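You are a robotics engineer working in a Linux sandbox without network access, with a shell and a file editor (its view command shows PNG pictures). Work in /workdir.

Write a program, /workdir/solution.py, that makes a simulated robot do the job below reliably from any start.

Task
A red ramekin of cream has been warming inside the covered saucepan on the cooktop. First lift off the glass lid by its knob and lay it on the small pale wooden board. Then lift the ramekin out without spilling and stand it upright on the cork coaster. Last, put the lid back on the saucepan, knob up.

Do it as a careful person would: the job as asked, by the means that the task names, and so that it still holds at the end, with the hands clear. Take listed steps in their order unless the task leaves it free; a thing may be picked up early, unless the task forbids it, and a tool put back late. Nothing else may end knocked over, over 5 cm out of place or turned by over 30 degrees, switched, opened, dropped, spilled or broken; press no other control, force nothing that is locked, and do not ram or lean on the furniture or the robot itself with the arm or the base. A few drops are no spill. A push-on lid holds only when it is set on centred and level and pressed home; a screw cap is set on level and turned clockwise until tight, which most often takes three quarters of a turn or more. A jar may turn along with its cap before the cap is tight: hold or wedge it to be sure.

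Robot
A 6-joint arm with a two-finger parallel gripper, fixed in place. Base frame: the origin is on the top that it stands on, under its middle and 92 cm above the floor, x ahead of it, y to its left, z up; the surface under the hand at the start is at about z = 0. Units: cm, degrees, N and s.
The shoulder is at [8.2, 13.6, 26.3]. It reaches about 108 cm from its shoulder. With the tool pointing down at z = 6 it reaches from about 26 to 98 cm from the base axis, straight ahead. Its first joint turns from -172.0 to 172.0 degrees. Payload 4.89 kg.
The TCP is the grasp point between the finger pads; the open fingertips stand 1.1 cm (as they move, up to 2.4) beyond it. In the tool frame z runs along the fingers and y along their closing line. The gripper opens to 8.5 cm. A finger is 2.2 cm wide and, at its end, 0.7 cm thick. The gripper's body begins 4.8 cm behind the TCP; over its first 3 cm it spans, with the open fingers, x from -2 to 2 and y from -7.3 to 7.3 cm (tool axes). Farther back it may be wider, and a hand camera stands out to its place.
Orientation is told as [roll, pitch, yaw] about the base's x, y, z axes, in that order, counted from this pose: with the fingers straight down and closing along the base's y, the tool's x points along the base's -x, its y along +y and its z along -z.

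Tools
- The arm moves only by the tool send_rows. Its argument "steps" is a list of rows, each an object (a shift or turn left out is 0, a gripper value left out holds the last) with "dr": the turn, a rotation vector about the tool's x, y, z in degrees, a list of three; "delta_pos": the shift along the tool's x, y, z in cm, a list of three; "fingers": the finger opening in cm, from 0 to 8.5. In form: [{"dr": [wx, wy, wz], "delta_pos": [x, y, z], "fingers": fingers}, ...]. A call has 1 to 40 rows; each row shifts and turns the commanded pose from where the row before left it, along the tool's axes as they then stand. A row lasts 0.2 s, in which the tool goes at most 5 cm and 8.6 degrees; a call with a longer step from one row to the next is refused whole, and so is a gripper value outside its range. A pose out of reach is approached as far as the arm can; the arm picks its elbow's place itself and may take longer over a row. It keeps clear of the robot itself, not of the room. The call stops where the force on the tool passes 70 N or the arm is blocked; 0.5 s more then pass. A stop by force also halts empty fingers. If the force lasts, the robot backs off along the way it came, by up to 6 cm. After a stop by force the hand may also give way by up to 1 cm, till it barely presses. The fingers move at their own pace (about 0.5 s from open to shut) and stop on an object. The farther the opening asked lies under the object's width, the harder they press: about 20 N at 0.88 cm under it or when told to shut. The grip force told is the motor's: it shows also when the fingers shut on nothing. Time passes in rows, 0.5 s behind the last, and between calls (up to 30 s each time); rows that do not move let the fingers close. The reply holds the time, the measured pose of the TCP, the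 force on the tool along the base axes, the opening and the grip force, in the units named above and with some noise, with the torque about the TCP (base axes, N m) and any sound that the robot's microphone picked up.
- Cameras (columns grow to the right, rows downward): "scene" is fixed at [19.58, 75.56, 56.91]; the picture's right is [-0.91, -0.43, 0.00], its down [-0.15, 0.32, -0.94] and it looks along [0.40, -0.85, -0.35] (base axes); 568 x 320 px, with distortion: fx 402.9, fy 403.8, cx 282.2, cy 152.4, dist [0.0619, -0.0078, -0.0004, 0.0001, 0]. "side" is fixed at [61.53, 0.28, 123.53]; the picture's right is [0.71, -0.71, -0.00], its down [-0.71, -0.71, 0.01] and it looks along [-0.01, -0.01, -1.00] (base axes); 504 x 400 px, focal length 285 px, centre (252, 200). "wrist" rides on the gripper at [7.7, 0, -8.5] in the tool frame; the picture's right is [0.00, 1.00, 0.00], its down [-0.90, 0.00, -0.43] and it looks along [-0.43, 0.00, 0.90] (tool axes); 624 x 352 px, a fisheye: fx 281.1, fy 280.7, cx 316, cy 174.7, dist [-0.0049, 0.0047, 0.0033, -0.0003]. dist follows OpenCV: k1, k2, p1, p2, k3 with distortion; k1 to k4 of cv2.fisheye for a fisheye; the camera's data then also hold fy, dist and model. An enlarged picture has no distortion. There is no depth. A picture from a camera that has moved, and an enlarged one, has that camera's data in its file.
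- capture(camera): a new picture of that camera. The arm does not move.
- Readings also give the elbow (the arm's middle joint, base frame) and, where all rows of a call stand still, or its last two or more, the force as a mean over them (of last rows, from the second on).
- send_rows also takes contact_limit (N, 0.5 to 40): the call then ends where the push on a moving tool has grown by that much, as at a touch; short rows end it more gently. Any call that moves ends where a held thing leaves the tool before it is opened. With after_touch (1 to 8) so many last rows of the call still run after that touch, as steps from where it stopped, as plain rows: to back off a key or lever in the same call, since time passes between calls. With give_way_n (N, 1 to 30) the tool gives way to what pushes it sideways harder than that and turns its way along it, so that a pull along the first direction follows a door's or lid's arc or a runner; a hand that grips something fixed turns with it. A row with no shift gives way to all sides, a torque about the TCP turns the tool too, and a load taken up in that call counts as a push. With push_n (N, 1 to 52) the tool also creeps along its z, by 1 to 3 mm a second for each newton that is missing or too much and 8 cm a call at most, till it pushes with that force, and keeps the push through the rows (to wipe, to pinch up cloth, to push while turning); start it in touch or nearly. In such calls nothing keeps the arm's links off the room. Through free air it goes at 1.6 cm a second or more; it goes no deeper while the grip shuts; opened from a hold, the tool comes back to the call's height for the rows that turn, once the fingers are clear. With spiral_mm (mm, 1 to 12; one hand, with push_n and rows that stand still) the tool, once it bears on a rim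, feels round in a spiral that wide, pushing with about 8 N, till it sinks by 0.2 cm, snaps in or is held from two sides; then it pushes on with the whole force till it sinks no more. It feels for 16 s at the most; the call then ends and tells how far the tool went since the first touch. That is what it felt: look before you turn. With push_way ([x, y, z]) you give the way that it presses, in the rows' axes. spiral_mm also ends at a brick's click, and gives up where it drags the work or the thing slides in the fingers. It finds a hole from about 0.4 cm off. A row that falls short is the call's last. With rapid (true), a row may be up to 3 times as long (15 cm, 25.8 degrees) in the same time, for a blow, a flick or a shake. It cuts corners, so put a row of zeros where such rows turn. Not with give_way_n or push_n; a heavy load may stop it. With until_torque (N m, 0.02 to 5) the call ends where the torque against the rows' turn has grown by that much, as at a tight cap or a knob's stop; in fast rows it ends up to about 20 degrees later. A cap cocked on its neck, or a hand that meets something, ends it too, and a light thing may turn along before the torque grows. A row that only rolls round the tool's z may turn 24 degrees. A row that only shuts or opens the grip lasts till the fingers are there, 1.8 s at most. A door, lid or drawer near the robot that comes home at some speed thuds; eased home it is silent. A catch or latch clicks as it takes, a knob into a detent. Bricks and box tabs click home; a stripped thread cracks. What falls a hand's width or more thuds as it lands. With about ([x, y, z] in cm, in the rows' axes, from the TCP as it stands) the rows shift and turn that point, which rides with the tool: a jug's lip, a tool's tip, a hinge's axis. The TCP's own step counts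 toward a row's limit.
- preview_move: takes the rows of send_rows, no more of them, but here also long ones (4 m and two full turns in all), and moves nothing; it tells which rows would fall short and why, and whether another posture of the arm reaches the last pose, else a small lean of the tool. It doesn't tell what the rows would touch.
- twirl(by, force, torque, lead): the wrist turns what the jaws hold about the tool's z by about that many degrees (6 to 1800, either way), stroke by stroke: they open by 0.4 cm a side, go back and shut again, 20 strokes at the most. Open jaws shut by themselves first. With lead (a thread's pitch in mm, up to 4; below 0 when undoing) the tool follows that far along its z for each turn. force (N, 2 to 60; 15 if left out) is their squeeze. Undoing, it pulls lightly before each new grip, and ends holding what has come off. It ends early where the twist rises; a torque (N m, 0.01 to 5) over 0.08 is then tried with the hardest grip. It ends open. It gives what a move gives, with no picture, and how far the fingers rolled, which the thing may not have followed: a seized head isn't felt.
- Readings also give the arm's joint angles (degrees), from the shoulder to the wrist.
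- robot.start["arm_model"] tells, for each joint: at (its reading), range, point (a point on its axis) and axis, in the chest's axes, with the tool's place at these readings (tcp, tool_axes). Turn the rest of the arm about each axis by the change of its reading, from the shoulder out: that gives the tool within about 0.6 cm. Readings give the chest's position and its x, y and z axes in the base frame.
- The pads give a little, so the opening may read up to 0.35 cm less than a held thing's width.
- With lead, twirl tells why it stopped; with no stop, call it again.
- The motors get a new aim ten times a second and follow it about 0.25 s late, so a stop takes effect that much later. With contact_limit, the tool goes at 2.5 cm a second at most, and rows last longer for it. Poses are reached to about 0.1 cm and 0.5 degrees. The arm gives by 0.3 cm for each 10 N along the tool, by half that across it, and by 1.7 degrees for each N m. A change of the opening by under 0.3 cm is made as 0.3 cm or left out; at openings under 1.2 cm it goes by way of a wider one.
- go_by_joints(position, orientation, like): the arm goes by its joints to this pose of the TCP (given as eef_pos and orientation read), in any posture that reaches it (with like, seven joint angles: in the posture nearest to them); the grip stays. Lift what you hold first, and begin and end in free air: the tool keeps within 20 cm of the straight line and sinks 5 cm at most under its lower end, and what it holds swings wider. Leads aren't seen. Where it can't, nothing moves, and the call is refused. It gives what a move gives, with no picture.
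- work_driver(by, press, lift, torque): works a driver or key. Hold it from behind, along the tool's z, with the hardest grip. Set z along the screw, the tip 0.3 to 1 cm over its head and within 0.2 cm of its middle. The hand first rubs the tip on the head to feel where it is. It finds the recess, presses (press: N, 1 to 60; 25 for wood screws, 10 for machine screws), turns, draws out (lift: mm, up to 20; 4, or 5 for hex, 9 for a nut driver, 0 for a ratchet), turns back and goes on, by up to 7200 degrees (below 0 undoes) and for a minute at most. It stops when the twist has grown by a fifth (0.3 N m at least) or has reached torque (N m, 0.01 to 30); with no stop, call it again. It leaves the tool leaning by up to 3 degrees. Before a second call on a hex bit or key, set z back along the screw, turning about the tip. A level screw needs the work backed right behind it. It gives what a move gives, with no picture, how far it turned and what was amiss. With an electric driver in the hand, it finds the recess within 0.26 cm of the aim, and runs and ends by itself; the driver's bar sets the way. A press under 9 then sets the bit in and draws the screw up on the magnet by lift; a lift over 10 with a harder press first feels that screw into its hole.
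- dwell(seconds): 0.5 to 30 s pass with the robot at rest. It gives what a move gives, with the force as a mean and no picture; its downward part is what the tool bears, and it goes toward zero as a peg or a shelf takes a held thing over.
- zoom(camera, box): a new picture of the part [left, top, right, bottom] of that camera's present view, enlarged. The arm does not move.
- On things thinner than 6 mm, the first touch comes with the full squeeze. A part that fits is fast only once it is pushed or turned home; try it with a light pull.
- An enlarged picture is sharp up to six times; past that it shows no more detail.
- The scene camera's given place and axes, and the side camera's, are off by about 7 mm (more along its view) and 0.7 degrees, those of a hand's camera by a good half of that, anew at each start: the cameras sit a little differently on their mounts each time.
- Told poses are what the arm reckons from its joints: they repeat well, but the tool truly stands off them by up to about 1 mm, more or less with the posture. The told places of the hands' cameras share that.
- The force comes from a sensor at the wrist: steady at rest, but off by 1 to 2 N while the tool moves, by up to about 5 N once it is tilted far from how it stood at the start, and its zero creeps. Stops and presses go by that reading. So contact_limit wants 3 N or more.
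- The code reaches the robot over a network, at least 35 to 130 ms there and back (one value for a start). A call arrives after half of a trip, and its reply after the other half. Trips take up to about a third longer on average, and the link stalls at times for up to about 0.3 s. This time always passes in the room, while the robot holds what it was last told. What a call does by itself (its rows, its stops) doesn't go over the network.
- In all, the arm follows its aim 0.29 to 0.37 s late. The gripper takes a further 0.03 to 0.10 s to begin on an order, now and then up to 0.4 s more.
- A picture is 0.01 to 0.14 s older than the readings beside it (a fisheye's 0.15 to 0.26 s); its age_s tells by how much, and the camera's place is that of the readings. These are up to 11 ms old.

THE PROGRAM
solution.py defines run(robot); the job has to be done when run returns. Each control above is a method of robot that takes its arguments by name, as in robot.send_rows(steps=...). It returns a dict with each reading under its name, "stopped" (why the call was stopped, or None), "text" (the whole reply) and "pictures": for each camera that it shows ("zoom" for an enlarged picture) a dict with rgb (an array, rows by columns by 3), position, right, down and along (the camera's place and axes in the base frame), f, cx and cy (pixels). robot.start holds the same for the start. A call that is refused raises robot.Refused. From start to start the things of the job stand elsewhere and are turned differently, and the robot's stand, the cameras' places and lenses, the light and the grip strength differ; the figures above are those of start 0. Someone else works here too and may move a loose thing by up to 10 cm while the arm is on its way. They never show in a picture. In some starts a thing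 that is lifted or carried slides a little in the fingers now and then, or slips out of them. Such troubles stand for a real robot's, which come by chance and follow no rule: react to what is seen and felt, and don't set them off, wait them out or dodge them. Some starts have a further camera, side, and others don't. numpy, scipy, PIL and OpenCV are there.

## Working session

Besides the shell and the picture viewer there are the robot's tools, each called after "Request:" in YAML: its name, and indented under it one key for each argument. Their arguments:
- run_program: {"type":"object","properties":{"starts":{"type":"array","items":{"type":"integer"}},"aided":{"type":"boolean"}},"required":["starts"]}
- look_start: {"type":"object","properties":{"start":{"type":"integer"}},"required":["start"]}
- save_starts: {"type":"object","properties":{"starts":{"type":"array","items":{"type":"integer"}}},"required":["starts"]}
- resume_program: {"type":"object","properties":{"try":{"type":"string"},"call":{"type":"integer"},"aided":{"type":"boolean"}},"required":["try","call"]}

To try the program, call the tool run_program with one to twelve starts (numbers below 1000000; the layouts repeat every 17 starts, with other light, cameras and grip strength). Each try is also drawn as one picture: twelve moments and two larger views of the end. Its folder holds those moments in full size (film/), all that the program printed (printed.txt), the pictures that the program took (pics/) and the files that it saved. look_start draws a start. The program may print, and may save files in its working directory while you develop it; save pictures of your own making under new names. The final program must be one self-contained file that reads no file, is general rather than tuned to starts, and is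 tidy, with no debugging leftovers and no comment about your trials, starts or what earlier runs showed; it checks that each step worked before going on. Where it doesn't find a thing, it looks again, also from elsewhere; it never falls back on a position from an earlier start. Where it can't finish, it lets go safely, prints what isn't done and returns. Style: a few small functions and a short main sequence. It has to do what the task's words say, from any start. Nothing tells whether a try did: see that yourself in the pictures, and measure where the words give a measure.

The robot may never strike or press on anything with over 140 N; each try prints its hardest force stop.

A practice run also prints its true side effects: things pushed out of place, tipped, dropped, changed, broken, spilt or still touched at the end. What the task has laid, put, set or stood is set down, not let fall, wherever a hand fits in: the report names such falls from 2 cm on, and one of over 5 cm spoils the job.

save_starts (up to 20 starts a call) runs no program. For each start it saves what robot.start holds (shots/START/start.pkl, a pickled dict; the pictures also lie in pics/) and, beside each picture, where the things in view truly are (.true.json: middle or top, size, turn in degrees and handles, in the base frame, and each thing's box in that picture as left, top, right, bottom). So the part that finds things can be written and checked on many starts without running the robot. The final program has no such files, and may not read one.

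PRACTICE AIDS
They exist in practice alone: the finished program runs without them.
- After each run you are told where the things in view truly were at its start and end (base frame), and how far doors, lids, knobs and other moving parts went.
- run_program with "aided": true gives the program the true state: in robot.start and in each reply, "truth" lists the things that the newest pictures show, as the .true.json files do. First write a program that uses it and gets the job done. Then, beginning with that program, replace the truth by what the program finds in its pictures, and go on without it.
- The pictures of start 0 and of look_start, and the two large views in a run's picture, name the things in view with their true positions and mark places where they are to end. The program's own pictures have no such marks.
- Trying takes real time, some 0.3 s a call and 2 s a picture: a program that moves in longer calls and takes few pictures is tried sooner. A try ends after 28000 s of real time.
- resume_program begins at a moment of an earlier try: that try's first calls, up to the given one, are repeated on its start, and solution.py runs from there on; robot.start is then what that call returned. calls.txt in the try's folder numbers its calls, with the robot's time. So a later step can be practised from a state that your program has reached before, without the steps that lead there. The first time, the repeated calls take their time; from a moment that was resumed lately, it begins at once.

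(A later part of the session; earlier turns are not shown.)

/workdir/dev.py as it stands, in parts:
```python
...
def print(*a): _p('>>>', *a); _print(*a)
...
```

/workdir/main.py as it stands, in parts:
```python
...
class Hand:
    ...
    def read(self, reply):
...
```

View /workdir/runs/028_start104/film.png

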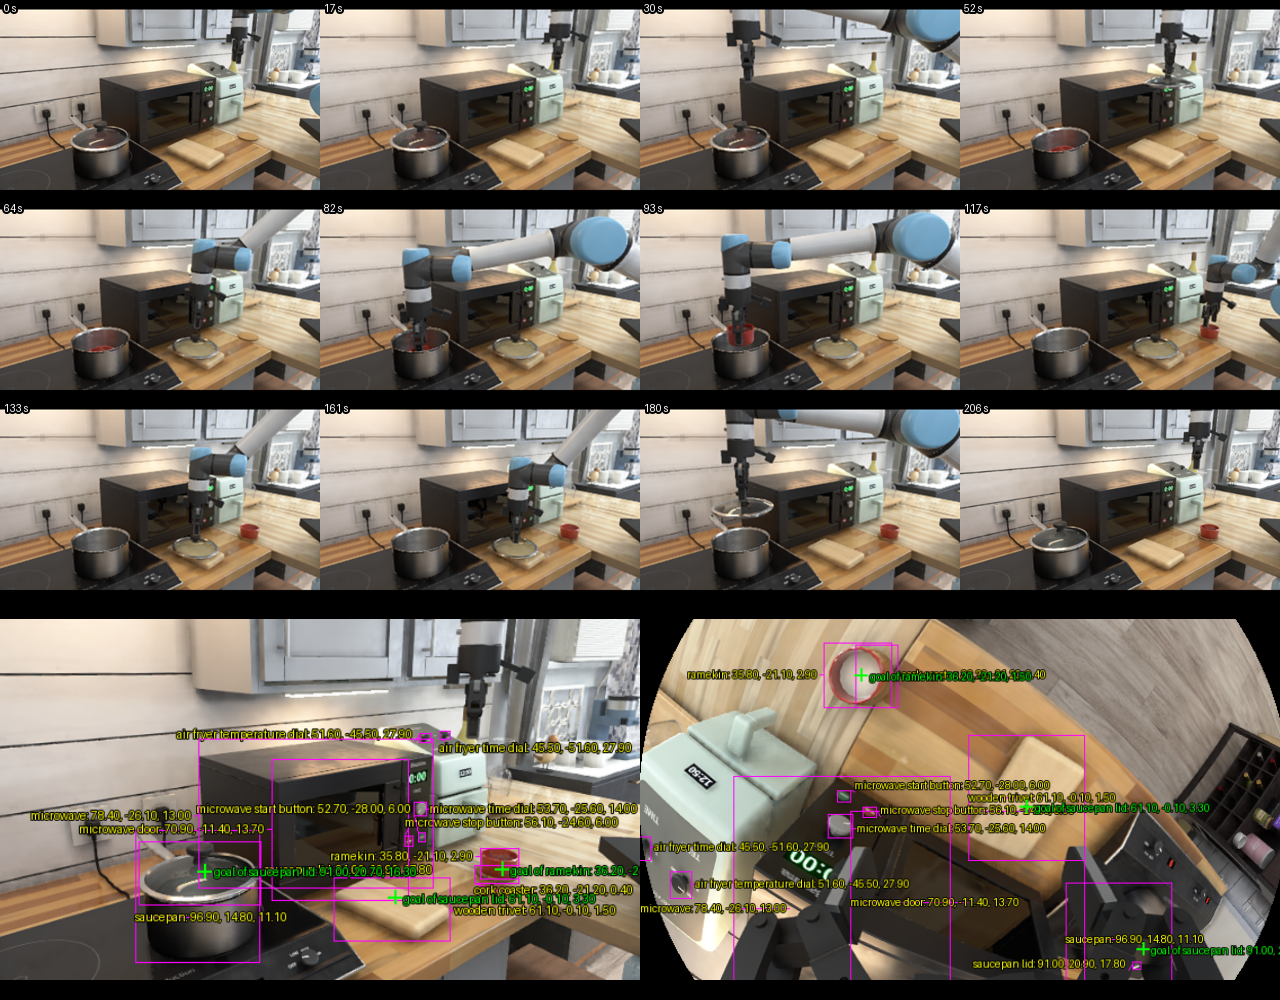

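Request:
run_program:
  starts: [111,112,113,114,115,116,117,118]

```text
start 111: the program ran to its end; ended at 176 s after 101 calls; force stops 0; side effects: none; picture: runs/029_start111/film.png
truly, at the start (base frame, cm): saucepan lid middle [91.0, 20.8, 17.7], turned -45.0 degrees; wooden trivet middle [55.3, -2.4, 1.5], turned 96.0 degrees; ramekin middle [91.0, 20.8, 8.8], turned -45.0 degrees; cork coaster middle [43.0, -21.2, 0.4], turned 22.0 degrees; saucepan middle [96.9, 14.9, 11.1], turned -45.0 degrees; microwave door middle [70.9, -11.4, 13.7], turned to 0.0 degrees (shut 0.0, open 95.0); microwave time dial middle [53.7, -25.6, 14.0], turned to 0.0 degrees (shut 0.0, open 240.0); microwave stop button middle [56.1, -24.5, 6.0], slid to -0.0 (shut 0.0, open 0.3)
truly, at the end (base frame, cm): saucepan lid middle [90.9, 20.7, 17.7], turned -45.0 degrees; wooden trivet middle [55.3, -2.4, 1.5], turned 96.0 degrees; ramekin middle [43.1, -21.4, 2.9], turned -81.0 degrees; cork coaster middle [43.0, -21.2, 0.4], turned 22.0 degrees; saucepan middle [96.9, 14.9, 11.1], turned -45.0 degrees; microwave time dial middle [53.7, -25.6, 14.0], turned to 0.0 degrees (shut 0.0, open 240.0); microwave door middle [70.9, -11.4, 13.7], turned to 0.0 degrees (shut 0.0, open 95.0); microwave stop button middle [56.1, -24.5, 6.0], slid to -0.0 (shut 0.0, open 0.3); microwave start button middle [52.7, -27.9, 6.0], slid to -0.0 (shut 0.0, open 0.3); air fryer temperature dial middle [51.6, -45.5, 27.9], turned to 0.0 degrees (shut 0.0, open 180.0); microwave middle [78.4, -26.1, 13.0], turned -135.0 degrees; air fryer time dial middle [45.5, -51.6, 27.9], turned to 0.0 degrees (shut 0.0, open 180.0)
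truly, parts that move: microwave door turns from 0 (shut) to 95 (open) degrees: 0 at the start, 0 to 0 on the way, 0 at the end; microwave time dial turns from 0 (shut) to 240 (open) degrees: 0 at the start, 0 to 0 on the way, 0 at the end; microwave stop button slides from 0 (shut) to 3 (open) mm: -0 at the start, -0 to -0 on the way, -0 at the end; microwave start button slides from 0 (shut) to 3 (open) mm: -0 at the start, -0 to -0 on the way, -0 at the end; air fryer temperature dial turns from 0 (shut) to 180 (open) degrees: 0 at the start, 0 to 0 on the way, 0 at the end; air fryer time dial turns from 0 (shut) to 180 (open) degrees: 0 at the start, 0 to 0 on the way, 0 at the end; air fryer basket slides from 0 (shut) to 190 (open) mm: 0 at the start, 0 to 0 on the way, 0 at the end; right cooktop dial turns from 0 (shut) to 150 (open) degrees: 0 at the start, 0 to 0 on the way, 0 at the end
Done: lay the lid on the board.
Done: stand the ramekin on the coaster.
Done: put the lid back on the saucepan.

start 112: the program ran to its end; ended at 188 s after 95 calls; force stops 0; side effects: none; picture: runs/029_start112/film.png
truly, at the start (base frame, cm): saucepan lid middle [98.1, 13.7, 17.7], turned -45.0 degrees; wooden trivet middle [65.0, -4.2, 1.5], turned 149.0 degrees; ramekin middle [98.1, 13.7, 8.8], turned -45.0 degrees; cork coaster middle [47.2, -12.7, 0.4], turned -168.0 degrees; saucepan middle [103.9, 7.8, 11.1], turned -45.0 degrees; right cooktop dial middle [80.8, 18.2, 5.5], turned to 0.0 degrees (shut 0.0, open 150.0)
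truly, at the end (base frame, cm): saucepan lid middle [98.0, 13.6, 17.8], turned -45.0 degrees; wooden trivet middle [65.0, -4.2, 1.5], turned 149.0 degrees; ramekin middle [46.9, -12.4, 2.9], turned -10.0 degrees; cork coaster middle [47.2, -12.7, 0.4], turned -168.0 degrees; saucepan middle [103.9, 7.8, 11.1], turned -45.0 degrees; microwave time dial middle [60.8, -32.6, 14.0], turned to 0.0 degrees (shut 0.0, open 240.0); microwave door middle [77.9, -18.5, 13.7], turned to 0.0 degrees (shut 0.0, open 95.0); microwave stop button middle [63.2, -31.6, 6.0], slid to -0.0 (shut 0.0, open 0.3); microwave start button middle [59.8, -35.0, 6.0], slid to -0.0 (shut 0.0, open 0.3); air fryer temperature dial middle [58.6, -52.6, 27.9], turned to 0.0 degrees (shut 0.0, open 180.0)
truly, parts that move: right cooktop dial turns from 0 (shut) to 150 (open) degrees: 0 at the start, 0 to 0 on the way, 0 at the end; microwave time dial turns from 0 (shut) to 240 (open) degrees: 0 at the start, 0 to 0 on the way, 0 at the end; microwave door turns from 0 (shut) to 95 (open) degrees: 0 at the start, 0 to 0 on the way, 0 at the end; microwave stop button slides from 0 (shut) to 3 (open) mm: -0 at the start, -0 to -0 on the way, -0 at the end; microwave start button slides from 0 (shut) to 3 (open) mm: -0 at the start, -0 to -0 on the way, -0 at the end; air fryer temperature dial turns from 0 (shut) to 180 (open) degrees: 0 at the start, 0 to 0 on the way, 0 at the end; left cooktop dial turns from 0 (shut) to 150 (open) degrees: 0 at the start, 0 to 0 on the way, 0 at the end; towel drawer slides from 0 (shut) to 410 (open) mm: 0 at the start, 0 to 0 on the way, 0 at the end
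Done: lay the lid on the board.
Done: stand the ramekin on the coaster.
Done: put the lid back on the saucepan.

start 113: the program ran to its end; ended at 216 s after 123 calls; force stops 0; side effects: none; picture: runs/029_start113/film.png
truly, at the start (base frame, cm): saucepan lid middle [91.0, 20.7, 17.7], turned -45.0 degrees; wooden trivet middle [57.6, 2.8, 1.5], turned -43.0 degrees; ramekin middle [91.0, 20.7, 8.8], turned -45.0 degrees; cork coaster middle [53.4, -13.4, 0.4], turned -130.0 degrees; saucepan middle [96.9, 14.8, 11.1], turned -45.0 degrees; air fryer temperature dial middle [51.6, -45.5, 27.9], turned to 0.0 degrees (shut 0.0, open 180.0); microwave time dial middle [53.7, -25.6, 14.0], turned to 0.0 degrees (shut 0.0, open 240.0); air fryer time dial middle [45.5, -51.6, 27.9], turned to 0.0 degrees (shut 0.0, open 180.0); air fryer middle [49.5, -49.5, 14.9], turned -135.0 degrees; microwave start button middle [52.7, -28.0, 6.0], slid to -0.0 (shut 0.0, open 0.3); microwave middle [78.4, -26.1, 13.0], turned -135.0 degrees; microwave stop button middle [56.1, -24.6, 6.0], slid to -0.0 (shut 0.0, open 0.3); microwave door middle [70.9, -11.4, 13.7], turned to 0.0 degrees (shut 0.0, open 95.0); air fryer basket middle [44.8, -44.8, 6.7], slid to 0.0 (shut 0.0, open 19.0); wine glass middle [38.5, -63.3, 13.1], turned -45.0 degrees
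truly, at the end (base frame, cm): saucepan lid middle [91.0, 20.7, 17.7], turned -49.0 degrees; wooden trivet middle [57.5, 2.8, 1.5], turned -43.0 degrees; ramekin middle [53.1, -13.5, 2.9], turned -81.0 degrees; cork coaster middle [53.4, -13.4, 0.4], turned -130.0 degrees; saucepan middle [96.9, 14.8, 11.1], turned -45.0 degrees; microwave time dial middle [53.7, -25.6, 14.0], turned to 0.0 degrees (shut 0.0, open 240.0); microwave door middle [70.9, -11.4, 13.7], turned to 0.0 degrees (shut 0.0, open 95.0); microwave stop button middle [56.1, -24.6, 6.0], slid to -0.0 (shut 0.0, open 0.3); microwave start button middle [52.7, -28.0, 6.0], slid to -0.0 (shut 0.0, open 0.3); air fryer temperature dial middle [51.6, -45.5, 27.9], turned to 0.0 degrees (shut 0.0, open 180.0); microwave middle [78.4, -26.1, 13.0], turned -135.0 degrees; air fryer time dial middle [45.5, -51.6, 27.9], turned to 0.0 degrees (shut 0.0, open 180.0)
truly, parts that move: air fryer temperature dial turns from 0 (shut) to 180 (open) degrees: 0 at the start, 0 to 0 on the way, 0 at the end; microwave time dial turns from 0 (shut) to 240 (open) degrees: 0 at the start, 0 to 0 on the way, 0 at the end; air fryer time dial turns from 0 (shut) to 180 (open) degrees: 0 at the start, 0 to 0 on the way, 0 at the end; microwave start button slides from 0 (shut) to 3 (open) mm: -0 at the start, -0 to -0 on the way, -0 at the end; microwave stop button slides from 0 (shut) to 3 (open) mm: -0 at the start, -0 to -0 on the way, -0 at the end; microwave door turns from 0 (shut) to 95 (open) degrees: 0 at the start, 0 to 0 on the way, 0 at the end; air fryer basket slides from 0 (shut) to 190 (open) mm: 0 at the start, 0 to 0 on the way, 0 at the end; right cooktop dial turns from 0 (shut) to 150 (open) degrees: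 0 at the start, 0 to 0 on the way, 0 at the end
Done: lay the lid on the board.
Done: stand the ramekin on the coaster.
Setback: the lid slipped out of the fingers.
Setback: the lid slipped out of the fingers.
Done: put the lid back on the saucepan.

start 114: the program ran to its end; ended at 177 s after 101 calls; force stops 0; side effects: none; picture: runs/029_start114/film.png
truly, at the start (base frame, cm): saucepan lid middle [91.0, 20.8, 17.7], turned -45.0 degrees; wooden trivet middle [62.2, 2.4, 1.5], turned 102.0 degrees; ramekin middle [91.0, 20.8, 8.8], turned -45.0 degrees; cork coaster middle [45.2, -5.6, 0.4], turned 27.0 degrees; saucepan middle [96.9, 14.9, 11.1], turned -45.0 degrees; microwave door middle [70.9, -11.4, 13.7], turned to 0.0 degrees (shut 0.0, open 95.0); microwave time dial middle [53.7, -25.6, 14.0], turned to 0.0 degrees (shut 0.0, open 240.0); microwave stop button middle [56.1, -24.5, 6.0], slid to -0.0 (shut 0.0, open 0.3); air fryer temperature dial middle [51.6, -45.5, 27.9], turned to 0.0 degrees (shut 0.0, open 180.0); cereal bowl middle [75.1, -44.1, 45.8], turned -124.0 degrees; microwave start button middle [52.7, -27.9, 6.0], slid to -0.0 (shut 0.0, open 0.3); microwave middle [78.4, -26.1, 13.0], turned -135.0 degrees; side plate middle [91.1, -32.3, 43.6], turned -69.0 degrees; plate cabinet door middle [73.8, -27.7, 77.4], turned to 0.0 degrees (shut 0.0, open 95.0)
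truly, at the end (base frame, cm): saucepan lid middle [91.0, 20.8, 17.7], turned -45.0 degrees; wooden trivet middle [62.2, 2.4, 1.5], turned 102.0 degrees; ramekin middle [45.1, -5.5, 2.9], turned -67.0 degrees; cork coaster middle [45.2, -5.6, 0.4], turned 27.0 degrees; saucepan middle [96.9, 14.9, 11.1], turned -45.0 degrees; microwave time dial middle [53.7, -25.6, 14.0], turned to 0.0 degrees (shut 0.0, open 240.0); microwave door middle [70.9, -11.4, 13.7], turned to 0.0 degrees (shut 0.0, open 95.0); microwave stop button middle [56.1, -24.5, 6.0], slid to -0.0 (shut 0.0, open 0.3); microwave start button middle [52.7, -27.9, 6.0], slid to -0.0 (shut 0.0, open 0.3); air fryer temperature dial middle [51.6, -45.5, 27.9], turned to 0.0 degrees (shut 0.0, open 180.0); microwave middle [78.4, -26.1, 13.0], turned -135.0 degrees; air fryer time dial middle [45.5, -51.6, 27.9], turned to 0.0 degrees (shut 0.0, open 180.0)
truly, parts that move: microwave door turns from 0 (shut) to 95 (open) degrees: 0 at the start, 0 to 0 on the way, 0 at the end; microwave time dial turns from 0 (shut) to 240 (open) degrees: 0 at the start, 0 to 0 on the way, 0 at the end; microwave stop button slides from 0 (shut) to 3 (open) mm: -0 at the start, -0 to -0 on the way, -0 at the end; air fryer temperature dial turns from 0 (shut) to 180 (open) degrees: 0 at the start, 0 to 0 on the way, 0 at the end; microwave start button slides from 0 (shut) to 3 (open) mm: -0 at the start, -0 to -0 on the way, -0 at the end; plate cabinet door turns from 0 (shut) to 95 (open) degrees: 0 at the start, 0 to 0 on the way, 0 at the end; air fryer time dial turns from 0 (shut) to 180 (open) degrees: 0 at the start, 0 to 0 on the way, 0 at the end; right cooktop dial turns from 0 (shut) to 150 (open) degrees: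 0 at the start, 0 to 0 on the way, 0 at the end
Done: lay the lid on the board.
Done: stand the ramekin on the coaster.
Done: put the lid back on the saucepan.

start 115: the program ran to its end; ended at 176 s after 101 calls; force stops 0; side effects: none; picture: runs/029_start115/film.png
truly, at the start (base frame, cm): saucepan lid middle [91.0, 20.8, 17.7], turned -45.0 degrees; wooden trivet middle [58.5, 2.1, 1.5], turned 28.0 degrees; ramekin middle [91.0, 20.8, 8.8], turned -45.0 degrees; cork coaster middle [50.1, -19.7, 0.4], turned 12.0 degrees; saucepan middle [96.9, 14.9, 11.1], turned -45.0 degrees; air fryer temperature dial middle [51.6, -45.5, 27.9], turned to 0.0 degrees (shut 0.0, open 180.0); microwave time dial middle [53.7, -25.6, 14.0], turned to 0.0 degrees (shut 0.0, open 240.0); air fryer time dial middle [45.5, -51.6, 27.9], turned to 0.0 degrees (shut 0.0, open 180.0); microwave start button middle [52.7, -27.9, 6.0], slid to -0.0 (shut 0.0, open 0.3); drinking glass middle [58.5, -54.9, 47.9], turned -145.0 degrees; microwave stop button middle [56.1, -24.5, 6.0], slid to -0.0 (shut 0.0, open 0.3); air fryer middle [49.5, -49.5, 14.9], turned -135.0 degrees; air fryer basket middle [44.8, -44.7, 6.7], slid to 0.0 (shut 0.0, open 19.0); cereal bowl middle [75.1, -44.1, 45.8], turned -124.0 degrees; microwave door middle [70.9, -11.4, 13.7], turned to 0.0 degrees (shut 0.0, open 95.0)
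truly, at the end (base frame, cm): saucepan lid middle [90.9, 20.7, 17.8], turned -45.0 degrees; wooden trivet middle [58.5, 2.2, 1.5], turned 28.0 degrees; ramekin middle [49.6, -19.5, 2.9], turned -97.0 degrees; cork coaster middle [50.1, -19.7, 0.4], turned 12.0 degrees; saucepan middle [96.9, 14.9, 11.1], turned -45.0 degrees; microwave time dial middle [53.7, -25.6, 14.0], turned to 0.0 degrees (shut 0.0, open 240.0); microwave door middle [70.9, -11.4, 13.7], turned to 0.0 degrees (shut 0.0, open 95.0); microwave stop button middle [56.1, -24.5, 6.0], slid to -0.0 (shut 0.0, open 0.3); microwave start button middle [52.7, -27.9, 6.0], slid to -0.0 (shut 0.0, open 0.3); air fryer temperature dial middle [51.6, -45.5, 27.9], turned to 0.0 degrees (shut 0.0, open 180.0); microwave middle [78.4, -26.1, 13.0], turned -135.0 degrees; air fryer time dial middle [45.5, -51.6, 27.9], turned to 0.0 degrees (shut 0.0, open 180.0)
truly, parts that move: air fryer temperature dial turns from 0 (shut) to 180 (open) degrees: 0 at the start, 0 to 0 on the way, 0 at the end; microwave time dial turns from 0 (shut) to 240 (open) degrees: 0 at the start, 0 to 0 on the way, 0 at the end; air fryer time dial turns from 0 (shut) to 180 (open) degrees: 0 at the start, 0 to 0 on the way, 0 at the end; microwave start button slides from 0 (shut) to 3 (open) mm: -0 at the start, -0 to -0 on the way, -0 at the end; microwave stop button slides from 0 (shut) to 3 (open) mm: -0 at the start, -0 to -0 on the way, -0 at the end; air fryer basket slides from 0 (shut) to 190 (open) mm: 0 at the start, 0 to 0 on the way, 0 at the end; microwave door turns from 0 (shut) to 95 (open) degrees: 0 at the start, 0 to 0 on the way, 0 at the end; right cooktop dial turns from 0 (shut) to 150 (open) degrees: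 0 at the start, 0 to 0 on the way, 0 at the end
Done: lay the lid on the board.
Done: stand the ramekin on the coaster.
Done: put the lid back on the saucepan.

start 116: the program ran to its end; ended at 173 s after 95 calls; force stops 0; side effects: none; picture: runs/029_start116/film.png
truly, at the start (base frame, cm): saucepan lid middle [91.0, 20.8, 17.7], turned -45.0 degrees; wooden trivet middle [60.5, 0.7, 1.5], turned 125.0 degrees; ramekin middle [91.0, 20.8, 8.8], turned -45.0 degrees; cork coaster middle [52.1, -17.7, 0.4], turned -60.0 degrees; saucepan middle [96.9, 14.9, 11.1], turned -45.0 degrees; microwave time dial middle [53.7, -25.6, 14.0], turned to 0.0 degrees (shut 0.0, open 240.0); microwave door middle [70.9, -11.4, 13.7], turned to 0.0 degrees (shut 0.0, open 95.0)
truly, at the end (base frame, cm): saucepan lid middle [91.0, 20.7, 17.7], turned -44.0 degrees; wooden trivet middle [60.5, 0.7, 1.5], turned 125.0 degrees; ramekin middle [51.8, -17.6, 2.9], turned -94.0 degrees; cork coaster middle [52.1, -17.7, 0.4], turned -60.0 degrees; saucepan middle [96.9, 14.9, 11.1], turned -45.0 degrees; microwave time dial middle [53.7, -25.6, 14.0], turned to 0.0 degrees (shut 0.0, open 240.0); microwave door middle [70.9, -11.4, 13.7], turned to 0.0 degrees (shut 0.0, open 95.0); microwave stop button middle [56.1, -24.5, 6.0], slid to -0.0 (shut 0.0, open 0.3); microwave start button middle [52.7, -27.9, 6.0], slid to -0.0 (shut 0.0, open 0.3); air fryer temperature dial middle [51.6, -45.5, 27.9], turned to 0.0 degrees (shut 0.0, open 180.0); microwave middle [78.4, -26.1, 13.0], turned -135.0 degrees; air fryer time dial middle [45.5, -51.6, 27.9], turned to 0.0 degrees (shut 0.0, open 180.0)
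truly, parts that move: microwave time dial turns from 0 (shut) to 240 (open) degrees: 0 at the start, 0 to 0 on the way, 0 at the end; microwave door turns from 0 (shut) to 95 (open) degrees: 0 at the start, 0 to 0 on the way, 0 at the end; microwave stop button slides from 0 (shut) to 3 (open) mm: -0 at the start, -0 to -0 on the way, -0 at the end; microwave start button slides from 0 (shut) to 3 (open) mm: -0 at the start, -0 to -0 on the way, -0 at the end; air fryer temperature dial turns from 0 (shut) to 180 (open) degrees: 0 at the start, 0 to 0 on the way, 0 at the end; air fryer time dial turns from 0 (shut) to 180 (open) degrees: 0 at the start, 0 to 0 on the way, 0 at the end; air fryer basket slides from 0 (shut) to 190 (open) mm: 0 at the start, 0 to 0 on the way, 0 at the end; right cooktop dial turns from 0 (shut) to 150 (open) degrees: 0 at the start, 0 to 0 on the way, 0 at the end
Done: lay the lid on the board.
Done: stand the ramekin on the coaster.
Done: put the lid back on the saucepan.

start 117: the program ran to its end; ended at 183 s after 95 calls; force stops 0; side effects: none; picture: runs/029_start117/film.png
truly, at the start (base frame, cm): saucepan lid middle [91.0, 27.8, 17.7], turned -45.0 degrees; wooden trivet middle [57.3, 14.0, 1.5], turned -15.0 degrees; ramekin middle [91.0, 27.8, 8.8], turned -45.0 degrees; cork coaster middle [41.8, -22.0, 0.4], turned -134.0 degrees; saucepan middle [96.9, 22.0, 11.1], turned -45.0 degrees; air fryer temperature dial middle [51.6, -38.4, 27.9], turned to 0.0 degrees (shut 0.0, open 180.0); microwave time dial middle [53.7, -18.5, 14.0], turned to 0.0 degrees (shut 0.0, open 240.0); air fryer time dial middle [45.5, -44.5, 27.9], turned to 0.0 degrees (shut 0.0, open 180.0); microwave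 door middle [70.9, -4.3, 13.7], turned to 0.0 degrees (shut 0.0, open 95.0); microwave start button middle [52.7, -20.9, 6.0], slid to -0.0 (shut 0.0, open 0.3); microwave middle [78.4, -19.0, 13.0], turned -135.0 degrees; air fryer middle [49.5, -42.4, 14.9], turned -135.0 degrees; air fryer basket middle [44.8, -37.7, 6.7], slid to 0.0 (shut 0.0, open 19.0); plate cabinet door middle [73.8, -20.7, 77.4], turned to 0.0 degrees (shut 0.0, open 95.0)
truly, at the end (base frame, cm): saucepan lid middle [91.0, 27.7, 17.8], turned -45.0 degrees; wooden trivet middle [57.3, 14.0, 1.5], turned -15.0 degrees; ramekin middle [41.5, -21.8, 2.9], turned -113.0 degrees; cork coaster middle [41.8, -22.0, 0.4], turned -134.0 degrees; saucepan middle [96.9, 22.0, 11.1], turned -45.0 degrees; microwave time dial middle [53.7, -18.5, 14.0], turned to 0.0 degrees (shut 0.0, open 240.0); microwave stop button middle [56.1, -17.5, 6.0], slid to -0.0 (shut 0.0, open 0.3); air fryer temperature dial middle [51.6, -38.4, 27.9], turned to 0.0 degrees (shut 0.0, open 180.0); microwave door middle [70.9, -4.3, 13.7], turned to 0.0 degrees (shut 0.0, open 95.0); microwave start button middle [52.7, -20.9, 6.0], slid to -0.0 (shut 0.0, open 0.3); air fryer time dial middle [45.5, -44.5, 27.9], turned to 0.0 degrees (shut 0.0, open 180.0); microwave middle [78.4, -19.0, 13.0], turned -135.0 degrees; air fryer middle [49.5, -42.4, 14.9], turned -135.0 degrees; air fryer basket middle [44.8, -37.7, 6.7], slid to 0.0 (shut 0.0, open 19.0)
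truly, parts that move: air fryer temperature dial turns from 0 (shut) to 180 (open) degrees: 0 at the start, 0 to 0 on the way, 0 at the end; microwave time dial turns from 0 (shut) to 240 (open) degrees: 0 at the start, 0 to 0 on the way, 0 at the end; air fryer time dial turns from 0 (shut) to 180 (open) degrees: 0 at the start, 0 to 0 on the way, 0 at the end; microwave door turns from 0 (shut) to 95 (open) degrees: 0 at the start, 0 to 0 on the way, 0 at the end; microwave start button slides from 0 (shut) to 3 (open) mm: -0 at the start, -0 to -0 on the way, -0 at the end; air fryer basket slides from 0 (shut) to 190 (open) mm: 0 at the start, 0 to 0 on the way, 0 at the end; plate cabinet door turns from 0 (shut) to 95 (open) degrees: 0 at the start, 0 to 0 on the way, 0 at the end; microwave stop button slides from 0 (shut) to 3 (open) mm: -0 at the start, -0 to -0 on the way, -0 at the end
Done: lay the lid on the board.
Done: stand the ramekin on the coaster.
Done: put the lid back on the saucepan.

start 118: the program ran to its end; ended at 189 s after 108 calls; force stops 0; side effects: none; picture: runs/029_start118/film.png
truly, at the start (base frame, cm): saucepan lid middle [91.0, 20.8, 17.7], turned -45.0 degrees; wooden trivet middle [59.0, 8.9, 1.5], turned -133.0 degrees; ramekin middle [91.0, 20.8, 8.8], turned -45.0 degrees; cork coaster middle [51.9, -14.0, 0.4], turned 40.0 degrees; saucepan middle [96.9, 14.9, 11.1], turned -45.0 degrees; right cooktop dial middle [73.7, 25.3, 5.5], turned to 0.0 degrees (shut 0.0, open 150.0)
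truly, at the end (base frame, cm): saucepan lid middle [90.9, 20.7, 17.7], turned -50.0 degrees; wooden trivet middle [59.0, 8.9, 1.5], turned -133.0 degrees; ramekin middle [51.6, -14.1, 2.9], turned -69.0 degrees; cork coaster middle [51.9, -14.0, 0.4], turned 40.0 degrees; saucepan middle [96.9, 14.9, 11.1], turned -45.0 degrees; microwave time dial middle [53.7, -25.6, 14.0], turned to 0.0 degrees (shut 0.0, open 240.0); microwave door middle [70.9, -11.4, 13.7], turned to 0.0 degrees (shut 0.0, open 95.0); microwave stop button middle [56.1, -24.5, 6.0], slid to -0.0 (shut 0.0, open 0.3); microwave start button middle [52.7, -27.9, 6.0], slid to -0.0 (shut 0.0, open 0.3); air fryer temperature dial middle [51.6, -45.5, 27.9], turned to 0.0 degrees (shut 0.0, open 180.0); microwave middle [78.4, -26.1, 13.0], turned -135.0 degrees; air fryer time dial middle [45.5, -51.6, 27.9], turned to 0.0 degrees (shut 0.0, open 180.0)
truly, parts that move: right cooktop dial turns from 0 (shut) to 150 (open) degrees: 0 at the start, 0 to 0 on the way, 0 at the end; microwave time dial turns from 0 (shut) to 240 (open) degrees: 0 at the start, 0 to 0 on the way, 0 at the end; microwave door turns from 0 (shut) to 95 (open) degrees: 0 at the start, 0 to 0 on the way, 0 at the end; microwave stop button slides from 0 (shut) to 3 (open) mm: -0 at the start, -0 to -0 on the way, -0 at the end; microwave start button slides from 0 (shut) to 3 (open) mm: -0 at the start, -0 to -0 on the way, -0 at the end; air fryer temperature dial turns from 0 (shut) to 180 (open) degrees: 0 at the start, 0 to 0 on the way, 0 at the end; air fryer time dial turns from 0 (shut) to 180 (open) degrees: 0 at the start, 0 to 0 on the way, 0 at the end; air fryer basket slides from 0 (shut) to 190 (open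) mm: 0 at the start, 0 to 0 on the way, 0 at the end
Done: lay the lid on the board.
Done: stand the ramekin on the coaster.
Setback: the lid slipped out of the fingers.
Done: put the lid back on the saucepan.
```

```bash
cd /workdir && cat > t45.py <<'E'
import glob,collections,re
import numpy as np
C=collections.Counter(); n=0
for f in sorted(glob.glob('runs/0*/printed.txt')):
    r=int(f[5:8])
    if r<6 or 14<=r<=20 or 22<=r<=24: continue
    step=1; ev=[]
    for l in open(f):
        if l.startswith('Done'): step+=1
        if 'slipped' in l or 'slid' in l: ev.append((step,'slip' if 'slipped' in l else 'slid')); C[ev[-1]]+=1
    n+=1
    if ev: print(f[5:-12],ev)
print(n,C)
G=collections.defaultdict(list)
for f in sorted(glob.glob('runs/0*/dbg.txt')):
    if not 9<=int(f[5:8]) or 14<=int(f[5:8])<=20 or 22<=int(f[5:8])<=24: continue
    step=1; L=open(f).read().split('\n')
    for i,l in enumerate(L):
        if l.startswith('>>> Done'): step+=1
        if l.startswith('grip 0') and step!=2:
            m=re.search(r'\[\s*(\S+)\s+(\S+)\s+(\S+)\s*\] ori',L[i-1])
            if m: G[step].append((float(m[3])-(16.0 if step==1 else 4.2),float(l.split()[2]),float(l.split()[3])))
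for k,v in G.items(): v=np.array(v); print(k,len(v),v.mean(0).round(2),v.std(0).round(2))
E
python t45.py; for s in 028_start104 029_start113 029_start118; do echo $s; grep -n -i -B3 -A1 'left the tool' runs/$s/calls.txt | cut -c1-220; done
```

```text
007_start20 [(2, 'slip')]
009_start23 [(3, 'slip')]
009_start27 [(3, 'slip')]
009_start45 [(3, 'slip')]
013_start27 [(3, 'slip')]
013_start45 [(2, 'slip')]
021_start27 [(3, 'slip')]
025_start18 [(1, 'slip')]
025_start31 [(3, 'slip')]
026_start28 [(3, 'slip')]
027_start27 [(3, 'slip'), (3, 'slip')]
028_start102 [(2, 'slid')]
028_start104 [(3, 'slip')]
029_start113 [(3, 'slip'), (3, 'slip')]
029_start118 [(3, 'slip')]
65 Counter({(3, 'slip'): 13, (2, 'slip'): 2, (1, 'slip'): 1, (2, 'slid'): 1})
1 33 [ 4.55  4.07 29.14] [0.08 0.02 6.16]
3 39 [ 4.83  4.06 29.39] [1.88 0.04 5.63]
028_start104
029_start113
029_start118
```

```bash
cd /workdir && head -c 600 runs/028_start104/calls.txt; echo; python - <<'E'
import glob,json,re
for s in ('028_start104','029_start113','029_start118'):
    L=open(f'runs/{s}/calls.txt').read().split('\n')
    print(s,len(L)); 
    for l in L:
        if re.search(r'stop|left|slip',l): print('  ',l[:200])
E
cat runs/028_start104/pics/006_wrist.json 2>/dev/null | head -c 400
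```

```text
1 0.8 s send_rows
2 4.3 s send_rows
3 4.4 s capture
4 6.1 s send_rows
5 6.2 s capture
6 9.0 s send_rows
7 9.1 s capture
8 11.8 s send_rows
9 11.9 s capture
10 14.3 s send_rows
11 14.4 s capture
12 16.8 s send_rows
13 16.9 s capture
14 24.2 s send_rows
15 24.3 s capture
16 27.9 s send_rows
17 27.9 s capture
18 29.5 s send_rows
19 30.8 s send_rows
20 30.9 s capture
21 33.7 s send_rows
22 33.8 s capture
23 35.5 s send_rows
24 38.5 s send_rows
25 40.4 s send_rows
26 42.5 s send_rows
27 42.6 s capture
28 45.3 s send_rows
29 46.9 s send_rows
30 51.6 s send_rows
31 51.7 s capture
32 54.5 s send_rows

028_start104 115
029_start113 124
029_start118 109
{"position": [39.19, -6.13, 43.45], "right": [0.1747, 0.9846, 0.0064], "down": [0.8917, -0.1611, 0.4229], "along": [0.4175, -0.0682, -0.9062], "f": 281.1, "cx": 316.0, "cy": 174.7, "fy": 280.7, "dist": [-0.0049, 0.0047, 0.0033, -0.0003], "model": "fisheye", "age_s": 0.212}
```

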